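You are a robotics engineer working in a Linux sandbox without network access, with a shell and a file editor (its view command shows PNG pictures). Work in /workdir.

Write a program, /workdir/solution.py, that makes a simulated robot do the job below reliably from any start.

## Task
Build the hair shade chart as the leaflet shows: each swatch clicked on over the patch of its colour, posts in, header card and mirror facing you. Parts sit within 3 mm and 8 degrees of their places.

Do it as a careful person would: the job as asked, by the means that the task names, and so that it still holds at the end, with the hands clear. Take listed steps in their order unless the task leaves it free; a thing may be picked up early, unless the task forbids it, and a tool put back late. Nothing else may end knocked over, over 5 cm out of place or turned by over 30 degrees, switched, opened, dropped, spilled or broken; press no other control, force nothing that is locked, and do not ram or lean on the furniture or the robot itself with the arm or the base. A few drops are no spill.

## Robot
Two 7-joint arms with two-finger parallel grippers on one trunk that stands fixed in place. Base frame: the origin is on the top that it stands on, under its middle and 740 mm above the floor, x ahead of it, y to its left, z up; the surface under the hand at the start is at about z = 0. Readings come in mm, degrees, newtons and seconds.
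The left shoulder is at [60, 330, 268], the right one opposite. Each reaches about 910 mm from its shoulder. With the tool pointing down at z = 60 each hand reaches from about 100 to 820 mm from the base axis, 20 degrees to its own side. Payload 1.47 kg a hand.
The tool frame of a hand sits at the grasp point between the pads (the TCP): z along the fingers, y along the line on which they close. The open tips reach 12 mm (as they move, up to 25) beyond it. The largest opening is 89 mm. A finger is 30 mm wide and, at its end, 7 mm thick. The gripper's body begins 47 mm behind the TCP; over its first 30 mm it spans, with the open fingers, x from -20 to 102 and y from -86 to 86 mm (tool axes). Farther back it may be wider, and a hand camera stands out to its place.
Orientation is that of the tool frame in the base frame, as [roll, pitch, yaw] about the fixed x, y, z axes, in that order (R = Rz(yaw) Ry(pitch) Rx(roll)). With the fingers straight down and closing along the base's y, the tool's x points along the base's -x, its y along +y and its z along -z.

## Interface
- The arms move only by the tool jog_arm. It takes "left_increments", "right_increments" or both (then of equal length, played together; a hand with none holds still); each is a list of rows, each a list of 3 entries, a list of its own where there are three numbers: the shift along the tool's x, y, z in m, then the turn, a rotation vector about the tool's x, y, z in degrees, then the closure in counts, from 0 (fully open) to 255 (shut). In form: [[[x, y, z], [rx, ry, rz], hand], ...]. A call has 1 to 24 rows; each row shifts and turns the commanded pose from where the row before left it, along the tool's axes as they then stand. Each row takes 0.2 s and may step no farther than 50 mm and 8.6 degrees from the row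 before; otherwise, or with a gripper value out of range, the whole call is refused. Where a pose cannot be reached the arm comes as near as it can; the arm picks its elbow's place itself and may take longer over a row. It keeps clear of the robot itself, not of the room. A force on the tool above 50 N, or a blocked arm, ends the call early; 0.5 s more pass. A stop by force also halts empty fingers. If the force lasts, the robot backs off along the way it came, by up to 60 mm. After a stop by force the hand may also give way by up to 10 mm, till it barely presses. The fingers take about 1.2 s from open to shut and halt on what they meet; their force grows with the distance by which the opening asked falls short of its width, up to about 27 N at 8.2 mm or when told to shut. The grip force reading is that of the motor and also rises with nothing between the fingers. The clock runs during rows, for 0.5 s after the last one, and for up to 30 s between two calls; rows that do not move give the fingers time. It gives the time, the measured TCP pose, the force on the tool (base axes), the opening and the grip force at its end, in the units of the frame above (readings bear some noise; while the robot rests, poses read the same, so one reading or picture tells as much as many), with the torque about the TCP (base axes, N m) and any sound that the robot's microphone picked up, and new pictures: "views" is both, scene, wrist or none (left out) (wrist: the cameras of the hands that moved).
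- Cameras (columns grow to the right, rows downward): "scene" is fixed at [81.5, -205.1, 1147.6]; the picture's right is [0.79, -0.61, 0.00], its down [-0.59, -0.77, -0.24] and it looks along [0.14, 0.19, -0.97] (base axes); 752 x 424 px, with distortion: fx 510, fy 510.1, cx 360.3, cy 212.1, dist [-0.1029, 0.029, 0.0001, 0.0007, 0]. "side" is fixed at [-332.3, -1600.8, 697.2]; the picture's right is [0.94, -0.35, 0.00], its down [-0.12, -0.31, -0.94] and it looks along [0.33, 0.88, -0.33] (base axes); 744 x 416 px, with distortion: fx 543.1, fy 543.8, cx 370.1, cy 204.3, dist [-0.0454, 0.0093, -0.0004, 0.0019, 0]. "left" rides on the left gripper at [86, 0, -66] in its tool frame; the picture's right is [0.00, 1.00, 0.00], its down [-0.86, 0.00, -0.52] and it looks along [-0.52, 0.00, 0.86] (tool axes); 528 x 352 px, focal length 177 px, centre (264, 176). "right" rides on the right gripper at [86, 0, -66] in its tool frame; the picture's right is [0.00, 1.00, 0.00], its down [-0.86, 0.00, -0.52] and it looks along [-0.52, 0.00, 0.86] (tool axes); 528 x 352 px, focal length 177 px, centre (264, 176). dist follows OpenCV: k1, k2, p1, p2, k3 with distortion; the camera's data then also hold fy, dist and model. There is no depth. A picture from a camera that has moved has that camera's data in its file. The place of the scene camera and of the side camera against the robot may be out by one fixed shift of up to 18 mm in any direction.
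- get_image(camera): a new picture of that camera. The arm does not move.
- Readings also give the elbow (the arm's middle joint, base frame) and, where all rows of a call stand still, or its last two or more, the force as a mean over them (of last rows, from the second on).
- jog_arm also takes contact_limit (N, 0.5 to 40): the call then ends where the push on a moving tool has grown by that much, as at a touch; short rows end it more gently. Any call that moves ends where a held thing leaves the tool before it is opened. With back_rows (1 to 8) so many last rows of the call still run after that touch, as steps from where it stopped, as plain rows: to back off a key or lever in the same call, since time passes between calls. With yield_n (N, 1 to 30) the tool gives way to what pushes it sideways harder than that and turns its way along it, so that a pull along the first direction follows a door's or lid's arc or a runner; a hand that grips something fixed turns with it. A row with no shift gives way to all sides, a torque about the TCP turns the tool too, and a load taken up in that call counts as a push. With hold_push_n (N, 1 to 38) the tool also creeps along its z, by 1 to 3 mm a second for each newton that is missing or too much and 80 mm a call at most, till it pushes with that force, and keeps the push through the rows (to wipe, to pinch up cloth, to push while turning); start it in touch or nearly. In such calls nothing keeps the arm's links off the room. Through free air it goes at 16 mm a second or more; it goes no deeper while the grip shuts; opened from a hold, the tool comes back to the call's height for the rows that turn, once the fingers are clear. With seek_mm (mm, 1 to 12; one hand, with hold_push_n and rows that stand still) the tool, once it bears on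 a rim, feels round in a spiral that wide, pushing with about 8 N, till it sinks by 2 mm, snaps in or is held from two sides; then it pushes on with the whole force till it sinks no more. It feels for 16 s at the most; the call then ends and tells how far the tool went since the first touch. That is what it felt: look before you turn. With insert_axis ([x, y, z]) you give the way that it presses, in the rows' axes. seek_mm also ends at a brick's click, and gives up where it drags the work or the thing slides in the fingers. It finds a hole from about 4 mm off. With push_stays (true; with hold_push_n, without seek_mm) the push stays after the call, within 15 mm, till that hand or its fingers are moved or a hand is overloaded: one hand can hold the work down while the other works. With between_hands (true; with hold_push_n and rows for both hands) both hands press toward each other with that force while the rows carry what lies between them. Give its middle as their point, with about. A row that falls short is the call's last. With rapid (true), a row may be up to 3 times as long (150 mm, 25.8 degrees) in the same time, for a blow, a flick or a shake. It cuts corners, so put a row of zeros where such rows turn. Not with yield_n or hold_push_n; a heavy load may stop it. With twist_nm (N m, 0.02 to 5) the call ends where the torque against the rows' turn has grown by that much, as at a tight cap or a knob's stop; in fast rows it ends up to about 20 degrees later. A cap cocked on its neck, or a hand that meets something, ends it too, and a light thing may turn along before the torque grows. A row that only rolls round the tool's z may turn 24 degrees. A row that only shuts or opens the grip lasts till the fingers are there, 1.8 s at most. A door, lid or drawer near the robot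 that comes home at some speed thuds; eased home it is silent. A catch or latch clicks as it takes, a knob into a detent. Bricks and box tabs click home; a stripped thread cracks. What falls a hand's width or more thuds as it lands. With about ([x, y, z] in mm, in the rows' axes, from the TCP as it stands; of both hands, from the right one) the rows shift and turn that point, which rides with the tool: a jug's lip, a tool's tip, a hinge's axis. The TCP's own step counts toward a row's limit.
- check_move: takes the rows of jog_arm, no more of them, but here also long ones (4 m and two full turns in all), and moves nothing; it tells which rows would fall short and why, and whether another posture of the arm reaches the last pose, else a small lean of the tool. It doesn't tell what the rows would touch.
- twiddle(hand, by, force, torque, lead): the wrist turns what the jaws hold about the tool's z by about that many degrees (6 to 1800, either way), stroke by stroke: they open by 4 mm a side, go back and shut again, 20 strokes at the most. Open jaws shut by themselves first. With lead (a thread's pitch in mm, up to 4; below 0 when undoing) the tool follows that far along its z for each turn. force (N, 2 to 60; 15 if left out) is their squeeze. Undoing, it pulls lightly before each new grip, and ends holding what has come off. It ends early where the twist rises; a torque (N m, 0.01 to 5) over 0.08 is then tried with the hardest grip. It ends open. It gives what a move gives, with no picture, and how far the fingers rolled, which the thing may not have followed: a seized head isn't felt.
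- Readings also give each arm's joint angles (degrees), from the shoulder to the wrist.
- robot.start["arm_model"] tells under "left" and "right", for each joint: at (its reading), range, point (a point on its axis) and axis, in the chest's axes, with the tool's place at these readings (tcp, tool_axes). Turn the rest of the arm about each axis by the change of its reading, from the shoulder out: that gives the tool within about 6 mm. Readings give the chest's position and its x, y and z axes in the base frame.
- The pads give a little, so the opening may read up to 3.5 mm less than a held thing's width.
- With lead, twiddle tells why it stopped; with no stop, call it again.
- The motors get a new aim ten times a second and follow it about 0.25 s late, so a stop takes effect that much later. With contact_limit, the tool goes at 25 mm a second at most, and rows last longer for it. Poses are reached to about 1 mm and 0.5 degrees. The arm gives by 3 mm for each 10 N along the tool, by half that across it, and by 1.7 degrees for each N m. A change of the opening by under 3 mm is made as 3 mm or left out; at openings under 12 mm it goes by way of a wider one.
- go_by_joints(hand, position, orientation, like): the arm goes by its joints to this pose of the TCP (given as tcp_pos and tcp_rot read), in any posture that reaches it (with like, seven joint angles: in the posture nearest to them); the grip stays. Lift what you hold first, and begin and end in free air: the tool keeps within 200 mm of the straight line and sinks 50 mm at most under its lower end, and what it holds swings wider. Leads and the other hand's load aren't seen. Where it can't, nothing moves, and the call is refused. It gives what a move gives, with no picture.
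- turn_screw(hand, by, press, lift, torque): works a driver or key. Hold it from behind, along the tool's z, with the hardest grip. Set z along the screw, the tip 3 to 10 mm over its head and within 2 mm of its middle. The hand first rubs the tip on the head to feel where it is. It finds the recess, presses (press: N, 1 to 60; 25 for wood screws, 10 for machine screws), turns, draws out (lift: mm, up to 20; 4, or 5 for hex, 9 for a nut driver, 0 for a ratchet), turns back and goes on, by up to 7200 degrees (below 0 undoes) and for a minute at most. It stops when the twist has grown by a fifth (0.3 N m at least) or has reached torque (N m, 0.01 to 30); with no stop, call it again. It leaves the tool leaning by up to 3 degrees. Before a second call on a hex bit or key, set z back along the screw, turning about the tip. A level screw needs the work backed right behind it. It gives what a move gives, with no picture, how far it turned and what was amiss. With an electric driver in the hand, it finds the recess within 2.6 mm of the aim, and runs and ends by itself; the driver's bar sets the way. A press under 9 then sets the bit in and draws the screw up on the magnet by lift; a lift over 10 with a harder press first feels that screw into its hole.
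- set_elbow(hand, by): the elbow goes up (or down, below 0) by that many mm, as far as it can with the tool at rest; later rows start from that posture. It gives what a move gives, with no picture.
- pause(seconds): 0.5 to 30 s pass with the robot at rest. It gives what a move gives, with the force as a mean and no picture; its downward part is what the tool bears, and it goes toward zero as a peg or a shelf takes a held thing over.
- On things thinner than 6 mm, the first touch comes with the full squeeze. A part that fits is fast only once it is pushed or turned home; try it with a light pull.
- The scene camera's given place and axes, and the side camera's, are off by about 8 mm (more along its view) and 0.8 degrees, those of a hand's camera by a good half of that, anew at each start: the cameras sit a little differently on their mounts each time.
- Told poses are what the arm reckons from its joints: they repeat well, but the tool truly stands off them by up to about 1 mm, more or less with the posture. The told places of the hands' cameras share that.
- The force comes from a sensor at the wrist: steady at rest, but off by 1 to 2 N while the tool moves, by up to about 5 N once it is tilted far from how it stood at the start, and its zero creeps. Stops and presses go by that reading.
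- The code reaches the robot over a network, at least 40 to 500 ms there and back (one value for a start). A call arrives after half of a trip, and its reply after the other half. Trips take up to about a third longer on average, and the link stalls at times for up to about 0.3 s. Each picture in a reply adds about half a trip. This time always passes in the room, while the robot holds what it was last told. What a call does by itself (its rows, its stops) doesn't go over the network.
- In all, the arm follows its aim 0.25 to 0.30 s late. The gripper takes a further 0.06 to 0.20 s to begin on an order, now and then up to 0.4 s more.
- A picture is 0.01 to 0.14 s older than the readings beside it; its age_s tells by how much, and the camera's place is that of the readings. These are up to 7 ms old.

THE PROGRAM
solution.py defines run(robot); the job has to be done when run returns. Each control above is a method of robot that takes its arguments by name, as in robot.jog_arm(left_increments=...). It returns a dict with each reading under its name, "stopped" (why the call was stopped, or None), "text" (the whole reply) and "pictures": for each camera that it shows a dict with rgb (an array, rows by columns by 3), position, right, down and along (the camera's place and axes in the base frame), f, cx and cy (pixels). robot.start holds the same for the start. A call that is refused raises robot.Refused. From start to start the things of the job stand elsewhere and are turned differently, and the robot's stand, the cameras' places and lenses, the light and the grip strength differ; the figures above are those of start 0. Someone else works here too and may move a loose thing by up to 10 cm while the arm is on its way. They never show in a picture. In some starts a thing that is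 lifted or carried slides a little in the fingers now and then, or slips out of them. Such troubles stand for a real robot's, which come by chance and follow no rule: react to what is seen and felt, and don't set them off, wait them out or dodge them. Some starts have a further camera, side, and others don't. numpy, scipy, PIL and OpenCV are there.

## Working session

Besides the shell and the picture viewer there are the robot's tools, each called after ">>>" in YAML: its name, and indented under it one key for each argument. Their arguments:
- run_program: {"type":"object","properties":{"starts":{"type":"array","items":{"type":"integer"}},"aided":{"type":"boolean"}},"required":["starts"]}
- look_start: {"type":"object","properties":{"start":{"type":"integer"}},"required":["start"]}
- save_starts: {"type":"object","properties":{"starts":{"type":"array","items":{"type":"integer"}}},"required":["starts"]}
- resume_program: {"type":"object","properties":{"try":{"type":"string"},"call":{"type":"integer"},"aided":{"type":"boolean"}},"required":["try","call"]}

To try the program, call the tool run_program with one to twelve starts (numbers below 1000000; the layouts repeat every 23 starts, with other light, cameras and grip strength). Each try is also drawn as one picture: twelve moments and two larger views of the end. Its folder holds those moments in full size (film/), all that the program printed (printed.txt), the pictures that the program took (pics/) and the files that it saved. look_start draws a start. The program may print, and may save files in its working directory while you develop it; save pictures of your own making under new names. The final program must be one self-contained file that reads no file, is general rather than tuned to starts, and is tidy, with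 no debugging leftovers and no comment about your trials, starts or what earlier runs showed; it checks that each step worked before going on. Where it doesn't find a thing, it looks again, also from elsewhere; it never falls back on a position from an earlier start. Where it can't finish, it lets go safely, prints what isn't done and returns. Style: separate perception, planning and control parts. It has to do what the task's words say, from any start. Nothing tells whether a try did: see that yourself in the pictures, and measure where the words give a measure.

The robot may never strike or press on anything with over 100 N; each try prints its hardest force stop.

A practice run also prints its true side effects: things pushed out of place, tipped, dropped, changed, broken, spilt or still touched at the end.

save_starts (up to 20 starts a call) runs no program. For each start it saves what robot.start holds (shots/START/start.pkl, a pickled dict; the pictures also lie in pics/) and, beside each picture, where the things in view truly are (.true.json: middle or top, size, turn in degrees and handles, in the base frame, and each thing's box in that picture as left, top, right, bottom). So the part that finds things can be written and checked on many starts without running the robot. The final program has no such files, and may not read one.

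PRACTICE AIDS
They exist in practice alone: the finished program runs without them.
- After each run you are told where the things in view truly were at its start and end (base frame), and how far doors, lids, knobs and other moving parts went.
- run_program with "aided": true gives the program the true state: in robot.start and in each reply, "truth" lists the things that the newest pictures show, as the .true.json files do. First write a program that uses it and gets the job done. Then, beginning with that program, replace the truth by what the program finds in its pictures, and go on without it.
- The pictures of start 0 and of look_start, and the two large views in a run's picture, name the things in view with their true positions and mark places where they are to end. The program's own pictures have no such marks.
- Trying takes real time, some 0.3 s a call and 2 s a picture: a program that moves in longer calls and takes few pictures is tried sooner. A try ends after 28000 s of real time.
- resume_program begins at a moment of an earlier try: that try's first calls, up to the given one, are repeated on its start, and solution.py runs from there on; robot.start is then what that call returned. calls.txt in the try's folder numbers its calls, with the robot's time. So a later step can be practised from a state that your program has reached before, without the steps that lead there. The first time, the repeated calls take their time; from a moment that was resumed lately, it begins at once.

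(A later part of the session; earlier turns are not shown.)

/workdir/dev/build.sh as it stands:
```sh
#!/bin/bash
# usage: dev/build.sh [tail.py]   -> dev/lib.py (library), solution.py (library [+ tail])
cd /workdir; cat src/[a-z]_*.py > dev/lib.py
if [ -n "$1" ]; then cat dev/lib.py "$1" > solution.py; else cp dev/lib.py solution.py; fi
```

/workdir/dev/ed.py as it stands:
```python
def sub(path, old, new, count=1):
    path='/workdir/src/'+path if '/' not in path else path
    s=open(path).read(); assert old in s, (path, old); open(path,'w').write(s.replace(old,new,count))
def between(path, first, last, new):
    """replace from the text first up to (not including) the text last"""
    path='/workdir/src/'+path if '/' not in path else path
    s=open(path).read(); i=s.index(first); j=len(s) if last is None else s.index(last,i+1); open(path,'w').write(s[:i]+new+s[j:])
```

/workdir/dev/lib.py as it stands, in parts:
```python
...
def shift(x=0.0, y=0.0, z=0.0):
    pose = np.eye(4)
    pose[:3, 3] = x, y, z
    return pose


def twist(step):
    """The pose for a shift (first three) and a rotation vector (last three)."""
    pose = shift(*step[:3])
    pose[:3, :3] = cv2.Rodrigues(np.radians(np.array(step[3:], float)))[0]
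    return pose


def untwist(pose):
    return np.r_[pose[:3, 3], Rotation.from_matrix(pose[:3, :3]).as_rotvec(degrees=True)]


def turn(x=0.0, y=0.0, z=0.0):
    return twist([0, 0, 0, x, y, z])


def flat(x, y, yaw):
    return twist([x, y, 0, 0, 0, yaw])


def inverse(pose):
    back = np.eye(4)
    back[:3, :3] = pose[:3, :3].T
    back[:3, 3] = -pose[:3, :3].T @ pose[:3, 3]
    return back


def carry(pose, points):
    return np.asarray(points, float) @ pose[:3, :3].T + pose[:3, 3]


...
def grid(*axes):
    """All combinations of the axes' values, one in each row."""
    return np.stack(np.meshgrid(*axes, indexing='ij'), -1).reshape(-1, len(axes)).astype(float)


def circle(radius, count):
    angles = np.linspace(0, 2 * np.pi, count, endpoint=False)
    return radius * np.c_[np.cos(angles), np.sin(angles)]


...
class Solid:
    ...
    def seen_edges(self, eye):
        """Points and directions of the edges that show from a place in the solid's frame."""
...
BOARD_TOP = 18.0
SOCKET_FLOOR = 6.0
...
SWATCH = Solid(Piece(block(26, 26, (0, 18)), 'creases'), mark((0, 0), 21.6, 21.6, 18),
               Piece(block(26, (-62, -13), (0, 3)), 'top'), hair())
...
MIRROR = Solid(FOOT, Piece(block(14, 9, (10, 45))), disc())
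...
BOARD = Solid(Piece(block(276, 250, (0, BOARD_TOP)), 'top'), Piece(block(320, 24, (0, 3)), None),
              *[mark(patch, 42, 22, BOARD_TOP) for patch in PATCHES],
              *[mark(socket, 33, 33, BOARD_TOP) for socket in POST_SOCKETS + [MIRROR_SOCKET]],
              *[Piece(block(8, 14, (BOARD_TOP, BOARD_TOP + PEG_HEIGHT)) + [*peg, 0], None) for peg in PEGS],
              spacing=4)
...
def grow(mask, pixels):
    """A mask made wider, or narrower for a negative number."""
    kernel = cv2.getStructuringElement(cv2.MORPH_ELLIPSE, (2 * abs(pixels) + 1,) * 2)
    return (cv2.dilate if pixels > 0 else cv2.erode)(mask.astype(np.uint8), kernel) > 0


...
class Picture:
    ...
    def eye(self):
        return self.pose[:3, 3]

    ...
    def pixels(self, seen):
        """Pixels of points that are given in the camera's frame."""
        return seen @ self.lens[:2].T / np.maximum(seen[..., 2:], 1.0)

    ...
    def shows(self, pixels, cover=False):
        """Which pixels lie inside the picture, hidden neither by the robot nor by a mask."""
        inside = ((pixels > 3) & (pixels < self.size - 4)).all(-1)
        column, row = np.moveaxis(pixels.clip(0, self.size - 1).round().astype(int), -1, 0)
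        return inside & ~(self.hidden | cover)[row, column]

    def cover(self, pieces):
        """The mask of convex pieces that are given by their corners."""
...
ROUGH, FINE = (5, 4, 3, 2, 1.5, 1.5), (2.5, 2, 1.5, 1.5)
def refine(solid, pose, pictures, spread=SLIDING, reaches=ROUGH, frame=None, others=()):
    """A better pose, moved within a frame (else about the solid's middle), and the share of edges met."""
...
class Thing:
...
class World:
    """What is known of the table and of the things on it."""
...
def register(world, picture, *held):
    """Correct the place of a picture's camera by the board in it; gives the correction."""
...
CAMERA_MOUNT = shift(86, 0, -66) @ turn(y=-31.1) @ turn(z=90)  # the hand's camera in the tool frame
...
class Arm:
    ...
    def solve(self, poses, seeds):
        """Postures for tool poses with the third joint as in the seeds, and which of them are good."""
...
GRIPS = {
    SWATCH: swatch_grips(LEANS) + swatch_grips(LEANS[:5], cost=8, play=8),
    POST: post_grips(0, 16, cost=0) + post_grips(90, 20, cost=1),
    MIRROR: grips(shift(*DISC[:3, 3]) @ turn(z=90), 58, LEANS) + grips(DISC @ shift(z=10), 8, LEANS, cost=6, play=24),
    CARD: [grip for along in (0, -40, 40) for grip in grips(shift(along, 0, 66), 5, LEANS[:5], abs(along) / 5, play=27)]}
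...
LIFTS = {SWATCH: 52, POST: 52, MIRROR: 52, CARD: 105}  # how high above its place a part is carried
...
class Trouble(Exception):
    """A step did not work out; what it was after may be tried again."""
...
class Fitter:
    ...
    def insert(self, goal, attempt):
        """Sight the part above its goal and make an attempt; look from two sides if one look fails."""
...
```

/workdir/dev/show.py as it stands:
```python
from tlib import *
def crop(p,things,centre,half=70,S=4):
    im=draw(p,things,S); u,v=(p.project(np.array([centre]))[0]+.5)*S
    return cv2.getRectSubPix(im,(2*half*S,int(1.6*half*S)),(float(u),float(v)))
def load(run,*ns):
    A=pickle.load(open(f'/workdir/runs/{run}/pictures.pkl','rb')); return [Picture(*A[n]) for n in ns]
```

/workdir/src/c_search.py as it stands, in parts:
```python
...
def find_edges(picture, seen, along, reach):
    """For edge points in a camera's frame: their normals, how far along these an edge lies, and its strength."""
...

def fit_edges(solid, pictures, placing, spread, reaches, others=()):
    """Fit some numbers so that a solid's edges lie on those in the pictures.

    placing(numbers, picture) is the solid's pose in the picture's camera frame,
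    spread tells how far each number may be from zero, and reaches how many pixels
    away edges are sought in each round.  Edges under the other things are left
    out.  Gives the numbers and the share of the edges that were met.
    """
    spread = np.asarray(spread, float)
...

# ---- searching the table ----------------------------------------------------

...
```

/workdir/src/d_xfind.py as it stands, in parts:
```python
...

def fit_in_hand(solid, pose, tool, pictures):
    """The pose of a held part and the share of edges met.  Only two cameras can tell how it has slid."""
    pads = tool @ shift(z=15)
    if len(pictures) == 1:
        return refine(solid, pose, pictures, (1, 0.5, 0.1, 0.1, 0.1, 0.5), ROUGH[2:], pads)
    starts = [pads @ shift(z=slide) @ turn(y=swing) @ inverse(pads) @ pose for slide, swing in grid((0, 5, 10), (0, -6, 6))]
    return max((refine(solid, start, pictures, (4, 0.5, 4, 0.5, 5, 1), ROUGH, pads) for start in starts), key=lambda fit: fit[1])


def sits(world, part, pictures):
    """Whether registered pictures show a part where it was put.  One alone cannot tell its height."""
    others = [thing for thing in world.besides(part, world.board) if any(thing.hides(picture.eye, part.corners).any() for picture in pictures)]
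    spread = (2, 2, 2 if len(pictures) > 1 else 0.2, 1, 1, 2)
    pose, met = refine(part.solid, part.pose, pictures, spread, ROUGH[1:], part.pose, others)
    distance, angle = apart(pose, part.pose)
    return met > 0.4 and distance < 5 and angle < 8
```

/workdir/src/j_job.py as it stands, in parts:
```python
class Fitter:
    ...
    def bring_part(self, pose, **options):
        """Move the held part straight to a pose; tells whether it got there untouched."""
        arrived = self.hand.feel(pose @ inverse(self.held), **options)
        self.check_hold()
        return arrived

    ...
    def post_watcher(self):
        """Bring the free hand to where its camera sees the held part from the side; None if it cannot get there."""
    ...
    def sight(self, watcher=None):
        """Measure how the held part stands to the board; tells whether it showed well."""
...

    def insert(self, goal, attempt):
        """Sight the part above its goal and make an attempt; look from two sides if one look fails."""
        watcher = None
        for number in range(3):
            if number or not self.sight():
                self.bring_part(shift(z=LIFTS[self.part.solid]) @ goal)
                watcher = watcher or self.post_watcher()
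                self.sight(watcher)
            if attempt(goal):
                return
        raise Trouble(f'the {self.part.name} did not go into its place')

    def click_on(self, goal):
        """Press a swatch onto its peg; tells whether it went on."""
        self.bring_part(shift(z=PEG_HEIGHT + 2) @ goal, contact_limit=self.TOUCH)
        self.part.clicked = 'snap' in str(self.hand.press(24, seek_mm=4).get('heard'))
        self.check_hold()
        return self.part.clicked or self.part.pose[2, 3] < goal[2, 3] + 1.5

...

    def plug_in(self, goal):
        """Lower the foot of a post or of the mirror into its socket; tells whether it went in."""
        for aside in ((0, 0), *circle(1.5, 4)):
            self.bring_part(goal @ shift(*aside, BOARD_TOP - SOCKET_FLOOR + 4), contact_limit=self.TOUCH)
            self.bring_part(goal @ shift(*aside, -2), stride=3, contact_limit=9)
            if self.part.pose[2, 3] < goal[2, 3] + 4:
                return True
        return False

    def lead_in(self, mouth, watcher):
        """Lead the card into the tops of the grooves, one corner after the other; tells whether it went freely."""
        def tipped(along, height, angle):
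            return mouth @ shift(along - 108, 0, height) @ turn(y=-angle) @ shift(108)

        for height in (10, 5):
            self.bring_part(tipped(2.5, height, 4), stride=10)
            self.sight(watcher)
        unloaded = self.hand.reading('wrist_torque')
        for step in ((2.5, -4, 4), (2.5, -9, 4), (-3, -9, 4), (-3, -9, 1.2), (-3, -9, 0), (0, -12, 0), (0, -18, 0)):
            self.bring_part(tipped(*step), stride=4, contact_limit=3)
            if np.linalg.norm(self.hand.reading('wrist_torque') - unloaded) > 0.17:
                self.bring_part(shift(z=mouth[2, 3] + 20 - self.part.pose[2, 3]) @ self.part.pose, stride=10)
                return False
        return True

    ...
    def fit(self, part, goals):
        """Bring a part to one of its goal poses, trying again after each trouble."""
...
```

View /workdir/v/a.png

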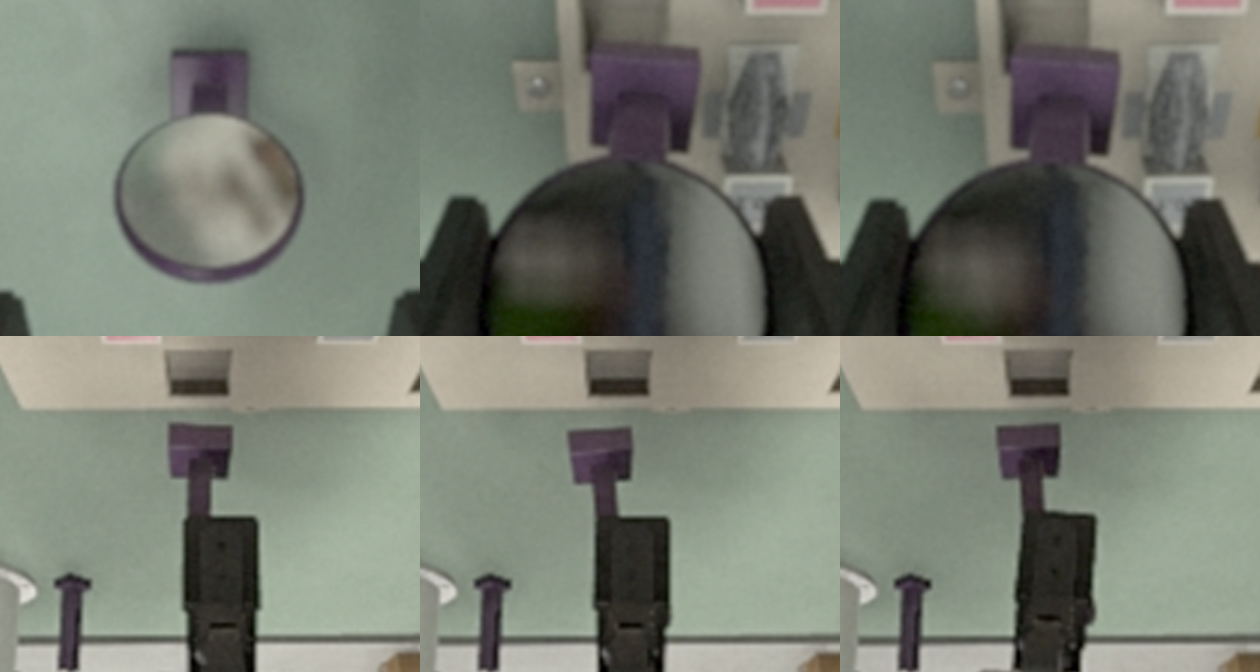

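```bash
cd /workdir/dev && cat > /tmp/t_m.py <<'EOF'
import sys; sys.path.insert(0,'/workdir/dev')
from show import *
log=open('/workdir/runs/019_start13/log.txt').read()
print(re.findall(r'calib.*',log)[-2:])
w=World(); w.board=Thing('b',BOARD,flat(337,90,-89.9)); w.things=[w.board]
ims=[]
for a,b in ((114,115),(116,117),(118,119)):
    P=load('019_start13',a,b)
    if a==114: w.board.pose=refine(BOARD,w.board.pose,P)[0]
    tool=P[0].told@inverse(CAMERA_MOUNT)
    g=GRIPS[MIRROR][0]; part=Thing('m',MIRROR,tool@inverse(g.tool))
    tool=[register(w,p,part) for p in P][0]@tool
    pose=tool@inverse(g.tool); pads=tool@shift(z=15)
    for pics,spread in ((P,(4,.5,4,.5,5,1)),(P,(4,.5,4,4,5,4)),(P,(4,2,4,4,5,4)),(P[:1],(1,.5,.1,3,3,3))):
        starts=[pads@shift(z=s)@turn(y=sw)@inverse(pads)@pose for s,sw in grid((0,5,10),(0,-6,6))]
        T,met=max((refine(MIRROR,s,pics,spread,ROUGH,pads) for s in starts),key=lambda f:f[1])
        print(a,len(pics),spread,untwist(inverse(pads)@T@inverse(pose)@pads).round(1),round(met,2),'foot',(T-pose)[:3,3].round(1))
        if spread==(4,2,4,4,5,4): ims+=[np.vstack([crop(p,[(MIRROR,T)],(316,-23,90),55,4) for p in P])]
cv2.imwrite('/workdir/v/a.png',np.hstack(ims))
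EOF
python /tmp/t_m.py
```

```text
['calib [-1.73, 0.87, -0.28, -0.23, 0.45, 0.1] [337.4  90.4   0. ] h-89.9 t0.0 0.96', 'calib [-0.05, -0.89, 4.19, 0.53, 0.1, 0.18] [336.5  89.8   0. ] h-89.9 t0.0 0.92']
114 2 (4, 0.5, 4, 0.5, 5, 1) [-1.9  0.   0.1 -0.4  1.1  0.7] 0.59 foot [0.7 0.6 0.1]
114 2 (4, 0.5, 4, 4, 5, 4) [-1.7  0.1 -0.  -1.1  1.1  2.6] 0.67 foot [0.5 1.8 0.2]
114 2 (4, 2, 4, 4, 5, 4) [-1.7  0.1 -0.  -1.1  1.2  2.6] 0.67 foot [0.5 1.8 0.2]
114 1 (1, 0.5, 0.1, 3, 3, 3) [-1.6 -0.2 -0.   2.2  0.6 -0.3] 0.57 foot [ 0.9 -2.7  0.2]
116 2 (4, 0.5, 4, 0.5, 5, 1) [-1.3 -0.2 -0.2  0.7  8.4 -0.6] 0.65 foot [-7.9 -1.2  2.2]
116 2 (4, 0.5, 4, 4, 5, 4) [-1.3  0.  -0.1  1.8  8.7  1.3] 0.66 foot [-8.3 -1.8  2.3]
116 2 (4, 2, 4, 4, 5, 4) [-0.8  0.9  1.   3.1  8.5  1.9] 0.67 foot [-8.5 -2.2  1.1]
116 1 (1, 0.5, 0.1, 3, 3, 3) [-1.3 -0.  -0.   1.7  7.5  0.8] 0.62 foot [-6.9 -1.8  1.8]
118 2 (4, 0.5, 4, 0.5, 5, 1) [-1.1 -0.1 -0.3  0.3 10.7  0. ] 0.56 foot [-10.8  -0.6   2.2]
118 2 (4, 0.5, 4, 4, 5, 4) [-1.2 -0.  -0.2  0.9 10.8  1. ] 0.59 foot [-10.8  -0.9   2.2]
118 2 (4, 2, 4, 4, 5, 4) [-1.2  0.  -0.2  0.9 10.9  1.1] 0.6 foot [-10.9  -0.9   2.2]
118 1 (1, 0.5, 0.1, 3, 3, 3) [-1.1 -0.  -0.   1.   9.7  1.1] 0.61 foot [-9.6 -1.1  1.7]
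```

View /workdir/v/a.png

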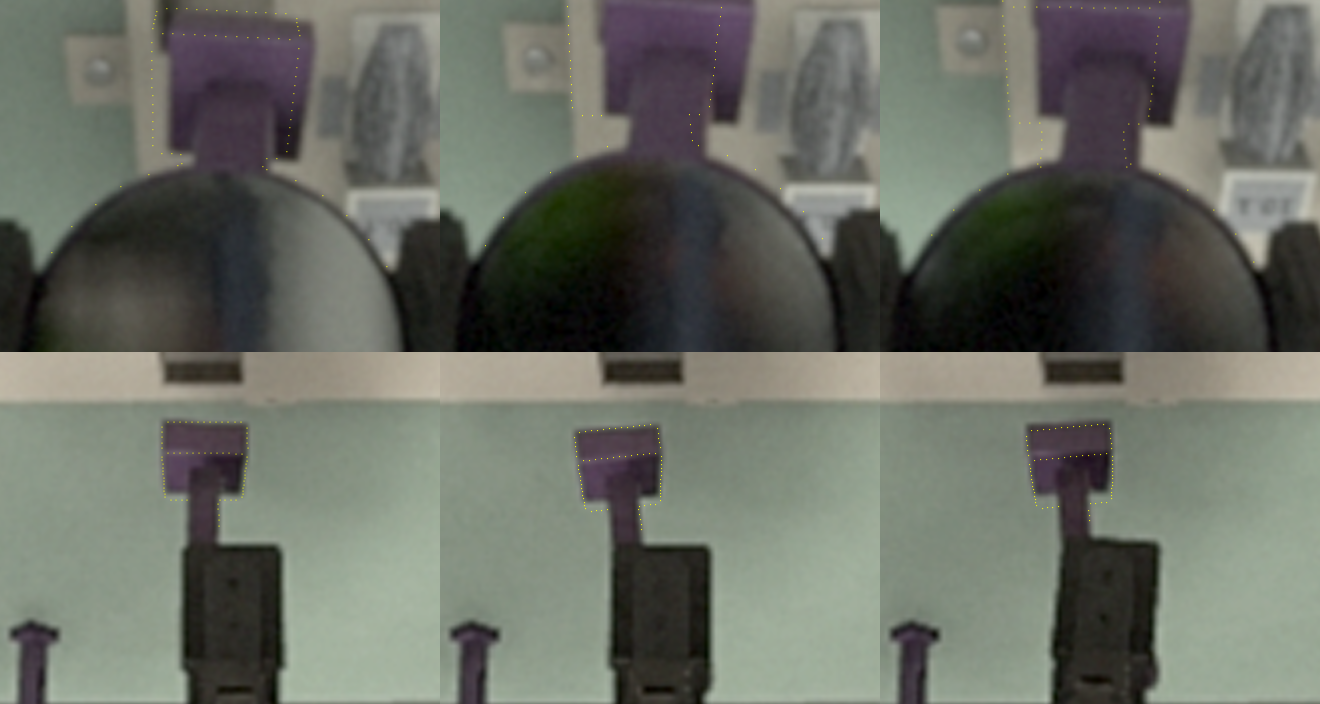

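```bash
cd /workdir/dev && cat > /tmp/e5.py <<'EOF'
import sys; sys.path.insert(0,'/workdir/dev')
from ed import *
between('c_search.py', 'def fit_edges(', '# ---- searching the table', '''def edge_errors(solid, picture, cover, placing, numbers, free, reach):
    """For the edges that show: how they move with the free numbers, how far off they are, and how strong."""
    pose = placing(numbers, picture)
    points, along = solid.seen_edges(inverse(pose)[:3, 3])
    shown = picture.shows(picture.pixels(carry(pose, points)), cover)
    if not shown.any():
        return np.zeros((0, len(free))), [], []
    points, seen = points[shown], carry(pose, points[shown])
    normals, miss, strength = find_edges(picture, seen, along[shown] @ pose[:3, :3].T, reach)
    nudged = [carry(placing(numbers + 0.01 * nudge, picture), points) for nudge in np.eye(len(numbers))[free]]
    return ((picture.pixels(np.array(nudged)) - picture.pixels(seen)) * normals).sum(-1).T / 0.01, miss, strength


def fit_edges(solid, pictures, placing, spread, reaches, others=(), restarts=0):
    """Fit some numbers so that a solid's edges lie on those in the pictures.

    placing(numbers, picture) is the solid's pose in the picture's camera frame,
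    spread tells how far each number may be from zero, and reaches how many pixels
    away edges are sought in each round.  Edges under the other things are left
    out.  Gives the numbers and the share of the edges that were met.
    """
    spread, chance = np.asarray(spread, float), np.random.default_rng(0)
    free = np.flatnonzero(spread)
    stiffness = spread[free] ** -2.0
    covers = [grow(picture.cover([carry(thing.pose, piece.corners) for thing in others for piece in thing.solid.pieces]), 3)
              for picture in pictures]

    def settle(numbers):
        for reach in reaches:
            errors = [edge_errors(solid, picture, cover, placing, numbers, free, reach) for picture, cover in zip(pictures, covers)]
            if sum(len(miss) for _, miss, _ in errors) < 12:
                return numbers, 0.0
            effect, miss, strength = map(np.concatenate, zip(*errors))
            step, clear = np.zeros(len(free)), strength > 9
            for _ in range(6):
                weights = clear / (1 + ((miss - effect @ step) / max(0.4, reach / 4)) ** 2)
                step = np.linalg.solve(effect.T @ (effect * weights[:, None]) + np.diag(stiffness),
                                       effect.T @ (weights * miss) - stiffness * numbers[free])
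            numbers[free] += step
        return numbers, (clear & (np.abs(miss - effect @ step) < 0.8)).mean()

    best = settle(np.zeros(len(spread)))
    for _ in range(restarts):
        if best[1] < 0.88:
            best = max(best, settle(chance.normal(best[0] * chance.uniform(0.5, 1), spread)), key=lambda fit: fit[1])
    return best


SLIDING = (8, 8, 0, 0, 0, 8)  # how a thing on a level face may be off: x, y, z and turns about them
ROUGH, FINE = (5, 4, 3, 2, 1.5, 1.5), (2.5, 2, 1.5, 1.5)


def refine(solid, pose, pictures, spread=SLIDING, reaches=ROUGH, frame=None, others=(), restarts=0):
    """A better pose, moved within a frame (else about the solid's middle), and the share of edges met."""
    frame = shift(*carry(pose, solid.middle)) if frame is None else frame
    within = inverse(frame) @ pose
    numbers, met = fit_edges(solid, pictures, lambda numbers, picture: inverse(picture.pose) @ frame @ twist(numbers) @ within,
                             spread, reaches, others, restarts)
    return frame @ twist(numbers) @ within, met


''')
between('d_xfind.py', 'def fit_in_hand(', 'def sits(', '''def fit_in_hand(solid, pose, tool, pictures):
    """The pose of a held part and the share of edges met.  Only two cameras can tell how it has slid."""
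    pads = tool @ shift(z=15)
    if len(pictures) == 1:
        return refine(solid, pose, pictures, (1, 0.5, 0.1, 0.1, 0.1, 0.5), ROUGH[2:], pads)
    spread = (4, 1, 4, 5, 5, 4) if solid is MIRROR else (4, 0.5, 4, 0.5, 5, 1)  # a round rim can roll between the pads
    return refine(solid, pose, pictures, spread, ROUGH, pads, restarts=25)


''')
between('j_job.py', '    def insert(', '    def click_on(', '''    def insert(self, goal, attempt):
        """Sight the part above its goal and make attempts, the later ones a little to the side.

        A swatch is first sighted by its own hand's camera alone.
        """
        if self.part.solid is SWATCH and self.sight() and attempt(goal):
            return
        watcher = None
        for aside in ((0, 0), (0, 0), *circle(1.5, 4)):
            self.bring_part(shift(z=LIFTS[self.part.solid]) @ goal)
            watcher = watcher or self.post_watcher()
            self.sight(watcher)
            if attempt(goal @ shift(*aside)):
                return
        raise Trouble(f'the {self.part.name} did not go into its place')

''')
between('j_job.py', '    def plug_in(self, goal):', '    def lead_in(', '''    def plug_in(self, goal):
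        """Lower the foot of a post or of the mirror into its socket; tells whether it went in."""
        self.bring_part(shift(z=BOARD_TOP - SOCKET_FLOOR + 6) @ goal, contact_limit=self.TOUCH)
        self.bring_part(shift(z=-2) @ goal, stride=3, contact_limit=8)
        return self.part.pose[2, 3] < goal[2, 3] + 4

''')
EOF
python /tmp/e5.py && cd .. && dev/build.sh dev/tail_log.py && cd dev && python - <<'EOF'
s=open('/tmp/t_m.py').read()
i=s.index("    for pics,spread"); j=s.index("cv2.imwrite")
s=s[:i]+"""    t=time.time(); T,met=fit_in_hand(MIRROR,pose,tool,P)
    print(a,untwist(inverse(pads)@T@inverse(pose)@pads).round(1),round(met,2),'foot',(T-pose)[:3,3].round(1),time.time()-t)
"""
exec(s)
EOF
```

```text
['calib [-1.73, 0.87, -0.28, -0.23, 0.45, 0.1] [337.4  90.4   0. ] h-89.9 t0.0 0.96', 'calib [-0.05, -0.89, 4.19, 0.53, 0.1, 0.18] [336.5  89.8   0. ] h-89.9 t0.0 0.92']
114 [ 2.3 -0.1 -1.7 -5.  -3.1  1.9] 0.88 foot [1.2 5.7 1.5] 0.30063700675964355
116 [-1.1  0.2 -0.4 -4.5  8.5  2.4] 0.8 foot [-8.3  5.6  2.5] 0.3036496639251709
118 [-1.   0.1 -0.6 -4.9 10.6  2.4] 0.9 foot [-10.8   5.9   2.7] 0.11571192741394043
```

>>> run_program:
  starts: [14,15,16,18,19,20,21,22,2,3,11,12]

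```text
start 14: the program ran to its end; ended at 506 s after 264 calls; force stops 0; side effects: none; picture: runs/022_start14/film.png
truly, at the start (base frame, mm): grooved post middle [479.0, -119.0, 52.0], turned -180.0 degrees; grooved post middle [438.0, -173.0, 52.0], turned 16.0 degrees; header card middle [465.0, 410.0, 47.0], turned -90.0 degrees; small mirror middle [390.0, -345.0, 47.0], turned 117.0 degrees; black hair swatch middle [328.0, -123.0, 9.0], turned -60.0 degrees; brown hair swatch middle [120.0, 150.0, 9.0], turned 9.0 degrees; gold hair swatch middle [348.0, -444.0, 9.0], turned 27.0 degrees; silver hair swatch middle [283.0, 492.0, 9.0], turned -82.0 degrees; purple hair swatch middle [145.0, -84.0, 9.0], turned -7.0 degrees; red hair swatch middle [154.0, 248.0, 9.0], turned -136.0 degrees; orange hair swatch middle [311.0, 415.0, 9.0], turned -29.0 degrees; pink hair swatch middle [377.0, -246.0, 9.0], turned -77.0 degrees; leaflet middle [641.0, 26.0, 133.0], turned -83.0 degrees; sealed tint gloves carton middle [680.0, -450.0, 45.0], turned -82.0 degrees
truly, at the end (base frame, mm): grooved post middle [437.0, 202.0, 58.0], turned 90.0 degrees; grooved post middle [437.0, -22.0, 58.0], turned -90.0 degrees; header card middle [437.0, 89.0, 84.0], turned -90.0 degrees; small mirror middle [315.0, -23.0, 53.0], turned -90.0 degrees; black hair swatch middle [350.0, 190.0, 27.0], turned -90.0 degrees; brown hair swatch middle [350.0, 136.0, 27.0], turned -90.0 degrees; gold hair swatch middle [350.0, 82.0, 27.0], turned -90.0 degrees; silver hair swatch middle [350.0, 28.0, 27.0], turned -90.0 degrees; purple hair swatch middle [258.0, 190.0, 27.0], turned -90.0 degrees; red hair swatch middle [259.0, 136.0, 27.0],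 turned -90.0 degrees; orange hair swatch middle [258.0, 82.0, 27.0], turned -90.0 degrees; pink hair swatch middle [258.0, 28.0, 27.0], turned -90.0 degrees; leaflet middle [641.0, 26.0, 133.0], turned -83.0 degrees
The chart is built.

start 15: the program ran to its end; ended at 637 s after 307 calls; force stops 0; side effects: none; picture: runs/022_start15/film.png
truly, at the start (base frame, mm): grooved post middle [297.0, -165.0, 52.0], turned -39.0 degrees; grooved post middle [457.0, -98.0, 52.0], turned 63.0 degrees; header card middle [465.0, 410.0, 47.0], turned -90.0 degrees; small mirror middle [150.0, -55.0, 47.0], turned 176.0 degrees; black hair swatch middle [152.0, 90.0, 9.0], turned -28.0 degrees; brown hair swatch middle [596.0, 414.0, 9.0], turned 160.0 degrees; gold hair swatch middle [461.0, -219.0, 9.0], turned -178.0 degrees; silver hair swatch middle [403.0, 394.0, 9.0], turned -13.0 degrees; purple hair swatch middle [591.0, -175.0, 9.0], turned 47.0 degrees; red hair swatch middle [210.0, 319.0, 9.0], turned -15.0 degrees; orange hair swatch middle [506.0, 127.0, 9.0], turned -8.0 degrees; pink hair swatch middle [432.0, -319.0, 9.0], turned -74.0 degrees; leaflet middle [652.0, 102.0, 133.0], turned -92.0 degrees; sealed tint gloves carton middle [680.0, -450.0, 45.0], turned -82.0 degrees
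truly, at the end (base frame, mm): grooved post middle [437.0, -22.0, 58.0], turned 90.0 degrees; grooved post middle [437.0, 202.0, 58.0], turned -90.0 degrees; header card middle [437.0, 90.0, 84.0], turned -90.0 degrees; small mirror middle [316.0, -23.0, 53.0], turned -90.0 degrees; black hair swatch middle [350.0, 190.0, 27.0], turned -90.0 degrees; brown hair swatch middle [350.0, 136.0, 27.0], turned -91.0 degrees; gold hair swatch middle [350.0, 82.0, 27.0], turned -90.0 degrees; silver hair swatch middle [350.0, 28.0, 27.0], turned -89.0 degrees; purple hair swatch middle [258.0, 190.0, 27.0], turned -90.0 degrees; red hair swatch middle [258.0, 136.0, 27.0], turned -90.0 degrees; orange hair swatch middle [258.0, 82.0, 27.0], turned -90.0 degrees; pink hair swatch middle [258.0, 28.0, 27.0], turned -90.0 degrees; leaflet middle [652.0, 102.0, 133.0], turned -92.0 degrees
The chart is built.

start 16: the program ran to its end; ended at 616 s after 365 calls; force stops 1, the hardest at 50 N; side effects: none; picture: runs/022_start16/film.png
truly, at the start (base frame, mm): grooved post middle [358.0, -185.0, 52.0], turned -48.0 degrees; grooved post middle [326.0, -479.0, 52.0], turned -11.0 degrees; header card middle [465.0, 310.0, 47.0], turned -90.0 degrees; small mirror middle [385.0, -400.0, 47.0], turned -41.0 degrees; black hair swatch middle [502.0, -392.0, 9.0], turned 142.0 degrees; brown hair swatch middle [342.0, 211.0, 9.0], turned -47.0 degrees; gold hair swatch middle [278.0, -242.0, 9.0], turned 146.0 degrees; silver hair swatch middle [367.0, 309.0, 9.0], turned -30.0 degrees; purple hair swatch middle [536.0, -535.0, 9.0], turned 55.0 degrees; red hair swatch middle [258.0, 458.0, 9.0], turned 137.0 degrees; orange hair swatch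 middle [246.0, 199.0, 9.0], turned 102.0 degrees; pink hair swatch middle [130.0, -90.0, 9.0], turned -118.0 degrees; leaflet middle [596.0, -66.0, 133.0], turned -94.0 degrees; sealed tint gloves carton middle [680.0, -550.0, 45.0], turned -82.0 degrees
truly, at the end (base frame, mm): grooved post middle [437.0, 103.0, 58.0], turned 90.0 degrees; grooved post middle [437.0, -122.0, 58.0], turned 90.0 degrees; header card middle [437.0, -11.0, 84.0], turned -90.0 degrees; small mirror middle [316.0, -123.0, 53.0], turned -90.0 degrees; black hair swatch middle [388.0, 70.0, 27.0], turned -97.0 degrees; brown hair swatch middle [351.0, 36.0, 27.0], turned -91.0 degrees; gold hair swatch middle [350.0, -18.0, 27.0], turned -90.0 degrees; silver hair swatch middle [350.0, -72.0, 27.0], turned -90.0 degrees; purple hair swatch middle [258.0, 90.0, 27.0], turned -90.0 degrees; red hair swatch middle [259.0, 36.0, 27.0], turned -90.0 degrees; orange hair swatch middle [258.0, -18.0, 27.0], turned -90.0 degrees; pink hair swatch middle [258.0, -72.0, 27.0], turned -90.0 degrees; leaflet middle [596.0, -66.0, 133.0], turned -94.0 degrees
Trouble: the swatch for patch 1 is lost.
Trouble: the swatch for patch 1 is lost.
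Not fitted: swatch for patch 1.

start 18: the program ran to its end; ended at 566 s after 284 calls; force stops 0; side effects: none; picture: runs/022_start18/film.png
truly, at the start (base frame, mm): grooved post middle [496.0, -107.0, 52.0], turned -108.0 degrees; grooved post middle [250.0, -235.0, 52.0], turned 179.0 degrees; header card middle [465.0, 410.0, 47.0], turned -90.0 degrees; small mirror middle [176.0, -365.0, 47.0], turned 83.0 degrees; black hair swatch middle [158.0, -24.0, 9.0], turned 31.0 degrees; brown hair swatch middle [541.0, 395.0, 9.0], turned -139.0 degrees; gold hair swatch middle [317.0, -151.0, 9.0], turned -64.0 degrees; silver hair swatch middle [233.0, 300.0, 9.0], turned 176.0 degrees; purple hair swatch middle [473.0, -224.0, 9.0], turned -116.0 degrees; red hair swatch middle [548.0, 534.0, 9.0], turned 78.0 degrees; orange hair swatch middle [362.0, 495.0, 9.0], turned 145.0 degrees; pink hair swatch middle [401.0, -311.0, 9.0], turned 75.0 degrees; leaflet middle [651.0, -30.0, 133.0], turned -93.0 degrees; sealed tint gloves carton middle [680.0, -450.0, 45.0], turned -82.0 degrees
truly, at the end (base frame, mm): grooved post middle [437.0, 202.0, 58.0], turned 90.0 degrees; grooved post middle [437.0, -22.0, 58.0], turned -90.0 degrees; header card middle [437.0, 90.0, 84.0], turned -90.0 degrees; small mirror middle [315.0, -23.0, 53.0], turned -90.0 degrees; black hair swatch middle [350.0, 190.0, 27.0], turned -90.0 degrees; brown hair swatch middle [350.0, 136.0, 27.0], turned -90.0 degrees; gold hair swatch middle [350.0, 82.0, 27.0], turned -90.0 degrees; silver hair swatch middle [350.0, 28.0, 27.0], turned -90.0 degrees; purple hair swatch middle [258.0, 190.0, 27.0], turned -90.0 degrees; red hair swatch middle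 [258.0, 136.0, 27.0], turned -90.0 degrees; orange hair swatch middle [258.0, 82.0, 27.0], turned -90.0 degrees; pink hair swatch middle [258.0, 28.0, 27.0], turned -91.0 degrees; leaflet middle [651.0, -30.0, 133.0], turned -93.0 degrees
The chart is built.

start 19: the program ran to its end; ended at 654 s after 331 calls; force stops 0; side effects: none; picture: runs/022_start19/film.png
truly, at the start (base frame, mm): grooved post middle [196.0, -427.0, 52.0], turned -42.0 degrees; grooved post middle [503.0, -158.0, 52.0], turned 0.0 degrees; header card middle [465.0, 310.0, 47.0], turned -90.0 degrees; small mirror middle [354.0, -494.0, 47.0], turned -90.0 degrees; black hair swatch middle [63.0, -176.0, 9.0], turned -115.0 degrees; brown hair swatch middle [630.0, 249.0, 9.0], turned 178.0 degrees; gold hair swatch middle [286.0, -223.0, 9.0], turned -31.0 degrees; silver hair swatch middle [335.0, 210.0, 9.0], turned 2.0 degrees; purple hair swatch middle [579.0, -384.0, 9.0], turned -16.0 degrees; red hair swatch middle [391.0, 366.0, 9.0], turned -142.0 degrees; orange hair swatch middle [134.0, 120.0, 9.0], turned -67.0 degrees; pink hair swatch middle [365.0, -294.0, 9.0], turned 38.0 degrees; leaflet middle [648.0, -51.0, 133.0], turned -91.0 degrees; sealed tint gloves carton middle [680.0, -550.0, 45.0], turned -82.0 degrees
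truly, at the end (base frame, mm): grooved post middle [437.0, -122.0, 58.0], turned 90.0 degrees; grooved post middle [437.0, 103.0, 58.0], turned 90.0 degrees; header card middle [437.0, -10.0, 84.0], turned -90.0 degrees; small mirror middle [315.0, -123.0, 53.0], turned -90.0 degrees; black hair swatch middle [350.0, 90.0, 27.0], turned -90.0 degrees; brown hair swatch middle [350.0, 36.0, 27.0], turned -90.0 degrees; gold hair swatch middle [350.0, -18.0, 27.0], turned -90.0 degrees; silver hair swatch middle [350.0, -72.0, 27.0], turned -90.0 degrees; purple hair swatch middle [258.0, 90.0, 27.0], turned -90.0 degrees; red hair swatch middle [258.0, 36.0, 27.0], turned -90.0 degrees; orange hair swatch middle [258.0, -18.0, 27.0], turned -90.0 degrees; pink hair swatch middle [258.0, -72.0, 27.0], turned -90.0 degrees; leaflet middle [648.0, -51.0, 133.0], turned -91.0 degrees
The chart is built.

start 20: the program ran to its end; ended at 887 s after 414 calls; force stops 0; side effects: none; picture: runs/022_start20/film.png
truly, at the start (base frame, mm): grooved post middle [529.0, -381.0, 52.0], turned 113.0 degrees; grooved post middle [300.0, -222.0, 52.0], turned -161.0 degrees; header card middle [365.0, 310.0, 47.0], turned -90.0 degrees; small mirror middle [205.0, -181.0, 47.0], turned 67.0 degrees; black hair swatch middle [312.0, -289.0, 9.0], turned 82.0 degrees; brown hair swatch middle [531.0, 248.0, 9.0], turned 141.0 degrees; gold hair swatch middle [434.0, -472.0, 9.0], turned -4.0 degrees; silver hair swatch middle [240.0, 351.0, 9.0], turned -53.0 degrees; purple hair swatch middle [47.0, -91.0, 9.0], turned -4.0 degrees; red hair swatch middle [59.0, 165.0, 9.0], turned -71.0 degrees; orange hair swatch middle [436.0, 196.0, 9.0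], turned -145.0 degrees; pink hair swatch middle [77.0, -218.0, 9.0], turned 171.0 degrees; leaflet middle [517.0, -91.0, 133.0], turned -102.0 degrees; sealed tint gloves carton middle [580.0, -550.0, 45.0], turned -82.0 degrees
truly, at the end (base frame, mm): grooved post middle [337.0, -122.0, 58.0], turned -90.0 degrees; grooved post middle [338.0, 102.0, 58.0], turned -89.0 degrees; header card middle [338.0, -10.0, 84.0], turned -90.0 degrees; small mirror middle [216.0, -124.0, 53.0], turned -90.0 degrees; black hair swatch middle [250.0, 90.0, 27.0], turned -90.0 degrees; brown hair swatch middle [251.0, 36.0, 27.0], turned -91.0 degrees; gold hair swatch middle [250.0, -18.0, 27.0], turned -90.0 degrees; silver hair swatch middle [250.0, -72.0, 27.0], turned -90.0 degrees; purple hair swatch middle [158.0, 90.0, 27.0], turned -90.0 degrees; red hair swatch middle [158.0, 36.0, 27.0], turned -90.0 degrees; orange hair swatch middle [158.0, -18.0, 27.0], turned -90.0 degrees; pink hair swatch middle [159.0, -72.0, 27.0], turned -91.0 degrees; leaflet middle [517.0, -91.0, 133.0], turned -102.0 degrees
The chart is built.

start 21: the program ran to its end; ended at 554 s after 296 calls; force stops 0; side effects: none; picture: runs/022_start21/film.png
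truly, at the start (base frame, mm): grooved post middle [200.0, -148.0, 52.0], turned 117.0 degrees; grooved post middle [550.0, -313.0, 52.0], turned -77.0 degrees; header card middle [465.0, 410.0, 47.0], turned -90.0 degrees; small mirror middle [474.0, -121.0, 47.0], turned 7.0 degrees; black hair swatch middle [305.0, -343.0, 9.0], turned -46.0 degrees; brown hair swatch middle [356.0, 279.0, 9.0], turned -125.0 degrees; gold hair swatch middle [273.0, -114.0, 9.0], turned 171.0 degrees; silver hair swatch middle [372.0, 471.0, 9.0], turned 68.0 degrees; purple hair swatch middle [356.0, -124.0, 9.0], turned 167.0 degrees; red hair swatch middle [105.0, 210.0, 9.0], turned 6.0 degrees; orange hair swatch middle [325.0, 361.0, 9.0], turned -65.0 degrees; pink hair swatch middle [193.0, -259.0, 9.0], turned 54.0 degrees; leaflet middle [668.0, 75.0, 133.0], turned -90.0 degrees; sealed tint gloves carton middle [680.0, -450.0, 45.0], turned -82.0 degrees
truly, at the end (base frame, mm): grooved post middle [437.0, 202.0, 58.0], turned -90.0 degrees; grooved post middle [438.0, -22.0, 58.0], turned 90.0 degrees; header card middle [437.0, 89.0, 84.0], turned -90.0 degrees; small mirror middle [315.0, -23.0, 53.0], turned -90.0 degrees; black hair swatch middle [350.0, 190.0, 27.0], turned -90.0 degrees; brown hair swatch middle [350.0, 136.0, 27.0], turned -90.0 degrees; gold hair swatch middle [350.0, 82.0, 27.0], turned -90.0 degrees; silver hair swatch middle [350.0, 28.0, 27.0], turned -90.0 degrees; purple hair swatch middle [258.0, 190.0, 27.0], turned -91.0 degrees; red hair swatch middle [258.0, 136.0, 27.0], turned -90.0 degrees; orange hair swatch middle [258.0, 82.0, 27.0], turned -90.0 degrees; pink hair swatch middle [258.0, 28.0, 27.0], turned -90.0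 degrees; leaflet middle [668.0, 75.0, 133.0], turned -90.0 degrees
The chart is built.

start 22: the program ran to its end; ended at 555 s after 295 calls; force stops 0; side effects: none; picture: runs/022_start22/film.png
truly, at the start (base frame, mm): grooved post middle [290.0, -192.0, 52.0], turned 18.0 degrees; grooved post middle [411.0, -159.0, 52.0], turned 143.0 degrees; header card middle [415.0, 460.0, 47.0], turned -90.0 degrees; small mirror middle [401.0, -320.0, 47.0], turned -38.0 degrees; black hair swatch middle [115.0, -58.0, 9.0], turned 15.0 degrees; brown hair swatch middle [235.0, 581.0, 9.0], turned 168.0 degrees; gold hair swatch middle [423.0, -78.0, 9.0], turned 161.0 degrees; silver hair swatch middle [229.0, 345.0, 9.0], turned 113.0 degrees; purple hair swatch middle [241.0, -89.0, 9.0], turned -10.0 degrees; red hair swatch middle [334.0, 346.0, 9.0], turned 80.0 degrees; orange hair swatch middle [559.0, 369.0, 9.0], turned 73.0 degrees; pink hair swatch middle [117.0, -187.0, 9.0], turned 67.0 degrees; leaflet middle [591.0, 32.0, 133.0], turned -94.0 degrees; sealed tint gloves carton middle [630.0, -400.0, 45.0], turned -82.0 degrees
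truly, at the end (base frame, mm): grooved post middle [388.0, 28.0, 58.0], turned -89.0 degrees; grooved post middle [387.0, 253.0, 58.0], turned 90.0 degrees; header card middle [387.0, 140.0, 84.0], turned -90.0 degrees; small mirror middle [265.0, 27.0, 53.0], turned -90.0 degrees; black hair swatch middle [300.0, 240.0, 27.0], turned -90.0 degrees; brown hair swatch middle [300.0, 186.0, 27.0], turned -90.0 degrees; gold hair swatch middle [300.0, 131.0, 27.0], turned -88.0 degrees; silver hair swatch middle [300.0, 78.0, 27.0], turned -90.0 degrees; purple hair swatch middle [208.0, 240.0, 27.0], turned -90.0 degrees; red hair swatch middle [208.0, 186.0, 27.0], turned -89.0 degrees; orange hair swatch middle [208.0, 132.0, 27.0], turned -90.0 degrees; pink hair swatch middle [208.0, 78.0, 27.0], turned -90.0 degrees; leaflet middle [591.0, 32.0, 133.0], turned -94.0 degrees
The chart is built.

start 2: the program ran to its end; ended at 890 s after 401 calls; force stops 0; side effects: none; picture: runs/022_start2/film.png
truly, at the start (base frame, mm): grooved post middle [313.0, -41.0, 52.0], turned 36.0 degrees; grooved post middle [308.0, -223.0, 52.0], turned -92.0 degrees; header card middle [689.0, 315.0, 47.0], turned -135.0 degrees; small mirror middle [91.0, -92.0, 47.0], turned -168.0 degrees; black hair swatch middle [33.0, 203.0, 9.0], turned 116.0 degrees; brown hair swatch middle [575.0, 385.0, 9.0], turned 18.0 degrees; gold hair swatch middle [10.0, -209.0, 9.0], turned -61.0 degrees; silver hair swatch middle [475.0, 445.0, 9.0], turned 13.0 degrees; purple hair swatch middle [245.0, 322.0, 9.0], turned 154.0 degrees; red hair swatch middle [580.0, 480.0, 9.0], turned 65.0 degrees; orange hair swatch middle [380.0, 440.0, 9.0], turned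 63.0 degrees; pink hair swatch middle [214.0, -178.0, 9.0], turned -163.0 degrees; leaflet middle [615.0, -1.0, 133.0], turned -134.0 degrees
truly, at the end (base frame, mm): grooved post middle [523.0, 187.0, 58.0], turned 45.0 degrees; grooved post middle [364.0, 28.0, 58.0], turned 45.0 degrees; header card middle [444.0, 108.0, 84.0], turned -135.0 degrees; small mirror middle [277.0, 114.0, 53.0], turned -134.0 degrees; black hair swatch middle [453.0, 240.0, 27.0], turned -135.0 degrees; brown hair swatch middle [415.0, 202.0, 27.0], turned -135.0 degrees; gold hair swatch middle [377.0, 164.0, 27.0], turned -136.0 degrees; silver hair swatch middle [339.0, 126.0, 27.0], turned -136.0 degrees; purple hair swatch middle [388.0, 305.0, 27.0], turned -135.0 degrees; red hair swatch middle [350.0, 267.0, 27.0], turned -135.0 degrees; orange hair swatch middle [312.0, 229.0, 27.0], turned -135.0 degrees; pink hair swatch middle [273.0, 191.0, 27.0], turned -135.0 degrees; leaflet middle [615.0, -1.0, 133.0], turned -134.0 degrees
The chart is built.

start 3: the program ran to its end; ended at 680 s after 306 calls; force stops 0; side effects: none; picture: runs/022_start3/film.png
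truly, at the start (base frame, mm): grooved post middle [392.0, -246.0, 52.0], turned 14.0 degrees; grooved post middle [345.0, -356.0, 52.0], turned -127.0 degrees; header card middle [415.0, 310.0, 47.0], turned -90.0 degrees; small mirror middle [273.0, -279.0, 47.0], turned 145.0 degrees; black hair swatch middle [92.0, -83.0, 9.0], turned -19.0 degrees; brown hair swatch middle [159.0, 423.0, 9.0], turned -7.0 degrees; gold hair swatch middle [454.0, -192.0, 9.0], turned 158.0 degrees; silver hair swatch middle [474.0, 91.0, 9.0], turned 12.0 degrees; purple hair swatch middle [406.0, -439.0, 9.0], turned 127.0 degrees; red hair swatch middle [170.0, 246.0, 9.0], turned 104.0 degrees; orange hair swatch middle [311.0, 292.0, 9.0], turned -34.0 degrees; pink hair swatch middle [246.0, -410.0, 9.0], turned 110.0 degrees; leaflet middle [615.0, -3.0, 133.0], turned -90.0 degrees; sealed tint gloves carton middle [630.0, -550.0, 45.0], turned -82.0 degrees
truly, at the end (base frame, mm): grooved post middle [387.0, 103.0, 58.0], turned 90.0 degrees; grooved post middle [387.0, -122.0, 58.0], turned 90.0 degrees; header card middle [387.0, -11.0, 84.0], turned -90.0 degrees; small mirror middle [265.0, -124.0, 53.0], turned -90.0 degrees; black hair swatch middle [300.0, 90.0, 27.0], turned -90.0 degrees; brown hair swatch middle [300.0, 36.0, 27.0], turned -90.0 degrees; gold hair swatch middle [301.0, -18.0, 27.0], turned -90.0 degrees; silver hair swatch middle [301.0, -72.0, 27.0], turned -90.0 degrees; purple hair swatch middle [208.0, 90.0, 27.0], turned -90.0 degrees; red hair swatch middle [208.0, 36.0, 27.0], turned -90.0 degrees; orange hair swatch middle [209.0, -18.0, 27.0], turned -90.0 degrees; pink hair swatch middle [209.0, -72.0, 27.0], turned -91.0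 degrees; leaflet middle [615.0, -3.0, 133.0], turned -90.0 degrees
The chart is built.

start 11: the program ran to its end; ended at 635 s after 323 calls; force stops 0; side effects: none; picture: runs/022_start11/film.png
truly, at the start (base frame, mm): grooved post middle [168.0, -6.0, 52.0], turned 134.0 degrees; grooved post middle [472.0, 11.0, 52.0], turned -27.0 degrees; header card middle [465.0, 510.0, 47.0], turned -90.0 degrees; small mirror middle [543.0, -89.0, 47.0], turned -39.0 degrees; black hair swatch middle [174.0, -191.0, 9.0], turned -166.0 degrees; brown hair swatch middle [86.0, 458.0, 9.0], turned 171.0 degrees; gold hair swatch middle [134.0, 109.0, 9.0], turned 138.0 degrees; silver hair swatch middle [278.0, 500.0, 9.0], turned -122.0 degrees; purple hair swatch middle [432.0, -185.0, 9.0], turned -106.0 degrees; red hair swatch middle [89.0, 589.0, 9.0], turned -79.0 degrees; orange hair swatch middle [361.0, 584.0, 9.0], turned -174.0 degrees; pink hair swatch middle [267.0, -22.0, 9.0], turned 35.0 degrees; leaflet middle [615.0, 225.0, 133.0], turned -92.0 degrees
truly, at the end (base frame, mm): grooved post middle [437.0, 78.0, 58.0], turned -90.0 degrees; grooved post middle [437.0, 302.0, 58.0], turned 90.0 degrees; header card middle [437.0, 190.0, 84.0], turned -90.0 degrees; small mirror middle [315.0, 77.0, 53.0], turned -90.0 degrees; black hair swatch middle [350.0, 290.0, 27.0], turned -90.0 degrees; brown hair swatch middle [350.0, 236.0, 27.0], turned -90.0 degrees; gold hair swatch middle [351.0, 182.0, 27.0], turned -90.0 degrees; silver hair swatch middle [351.0, 128.0, 27.0], turned -90.0 degrees; purple hair swatch middle [258.0, 290.0, 27.0], turned -90.0 degrees; red hair swatch middle [259.0, 236.0, 27.0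], turned -90.0 degrees; orange hair swatch middle [258.0, 182.0, 27.0], turned -90.0 degrees; pink hair swatch middle [258.0, 128.0, 27.0], turned -90.0 degrees; leaflet middle [615.0, 225.0, 133.0], turned -92.0 degrees
The chart is built.

start 12: the program ran to its end; ended at 1003 s after 431 calls; force stops 0; side effects: none; picture: runs/022_start12/film.png
truly, at the start (base frame, mm): grooved post middle [381.0, -136.0, 52.0], turned -80.0 degrees; grooved post middle [346.0, -276.0, 52.0], turned 27.0 degrees; header card middle [415.0, 460.0, 47.0], turned -90.0 degrees; small mirror middle [243.0, -230.0, 47.0], turned 134.0 degrees; black hair swatch middle [20.0, -117.0, 9.0], turned 22.0 degrees; brown hair swatch middle [227.0, 390.0, 9.0], turned 133.0 degrees; gold hair swatch middle [300.0, -100.0, 9.0], turned -179.0 degrees; purple hair swatch middle [437.0, -270.0, 9.0], turned -49.0 degrees; red hair swatch middle [206.0, 593.0, 9.0], turned 68.0 degrees; orange hair swatch middle [32.0, 214.0, 9.0], turned 120.0 degrees; pink hair swatch middle [327.0, -387.0, 9.0], turned -77.0 degrees; leaflet middle [593.0, 164.0, 133.0], turned -84.0 degrees
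truly, at the end (base frame, mm): grooved post middle [387.0, 252.0, 58.0], turned -90.0 degrees; grooved post middle [387.0, 28.0, 58.0], turned -90.0 degrees; header card middle [387.0, 139.0, 84.0], turned -90.0 degrees; small mirror middle [265.0, 26.0, 53.0], turned -90.0 degrees; black hair swatch middle [300.0, 240.0, 27.0], turned -90.0 degrees; brown hair swatch middle [300.0, 186.0, 27.0], turned -90.0 degrees; gold hair swatch middle [300.0, 132.0, 27.0], turned -90.0 degrees; silver hair swatch middle [300.0, 78.0, 27.0], turned -90.0 degrees; purple hair swatch middle [208.0, 240.0, 27.0], turned -90.0 degrees; red hair swatch middle [208.0, 186.0, 27.0], turned -90.0 degrees; orange hair swatch middle [208.0, 132.0, 27.0], turned -90.0 degrees; pink hair swatch middle [208.0, 78.0, 27.0], turned -90.0 degrees; leaflet middle [593.0, 164.0, 133.0], turned -84.0 degrees
The chart is built.
```

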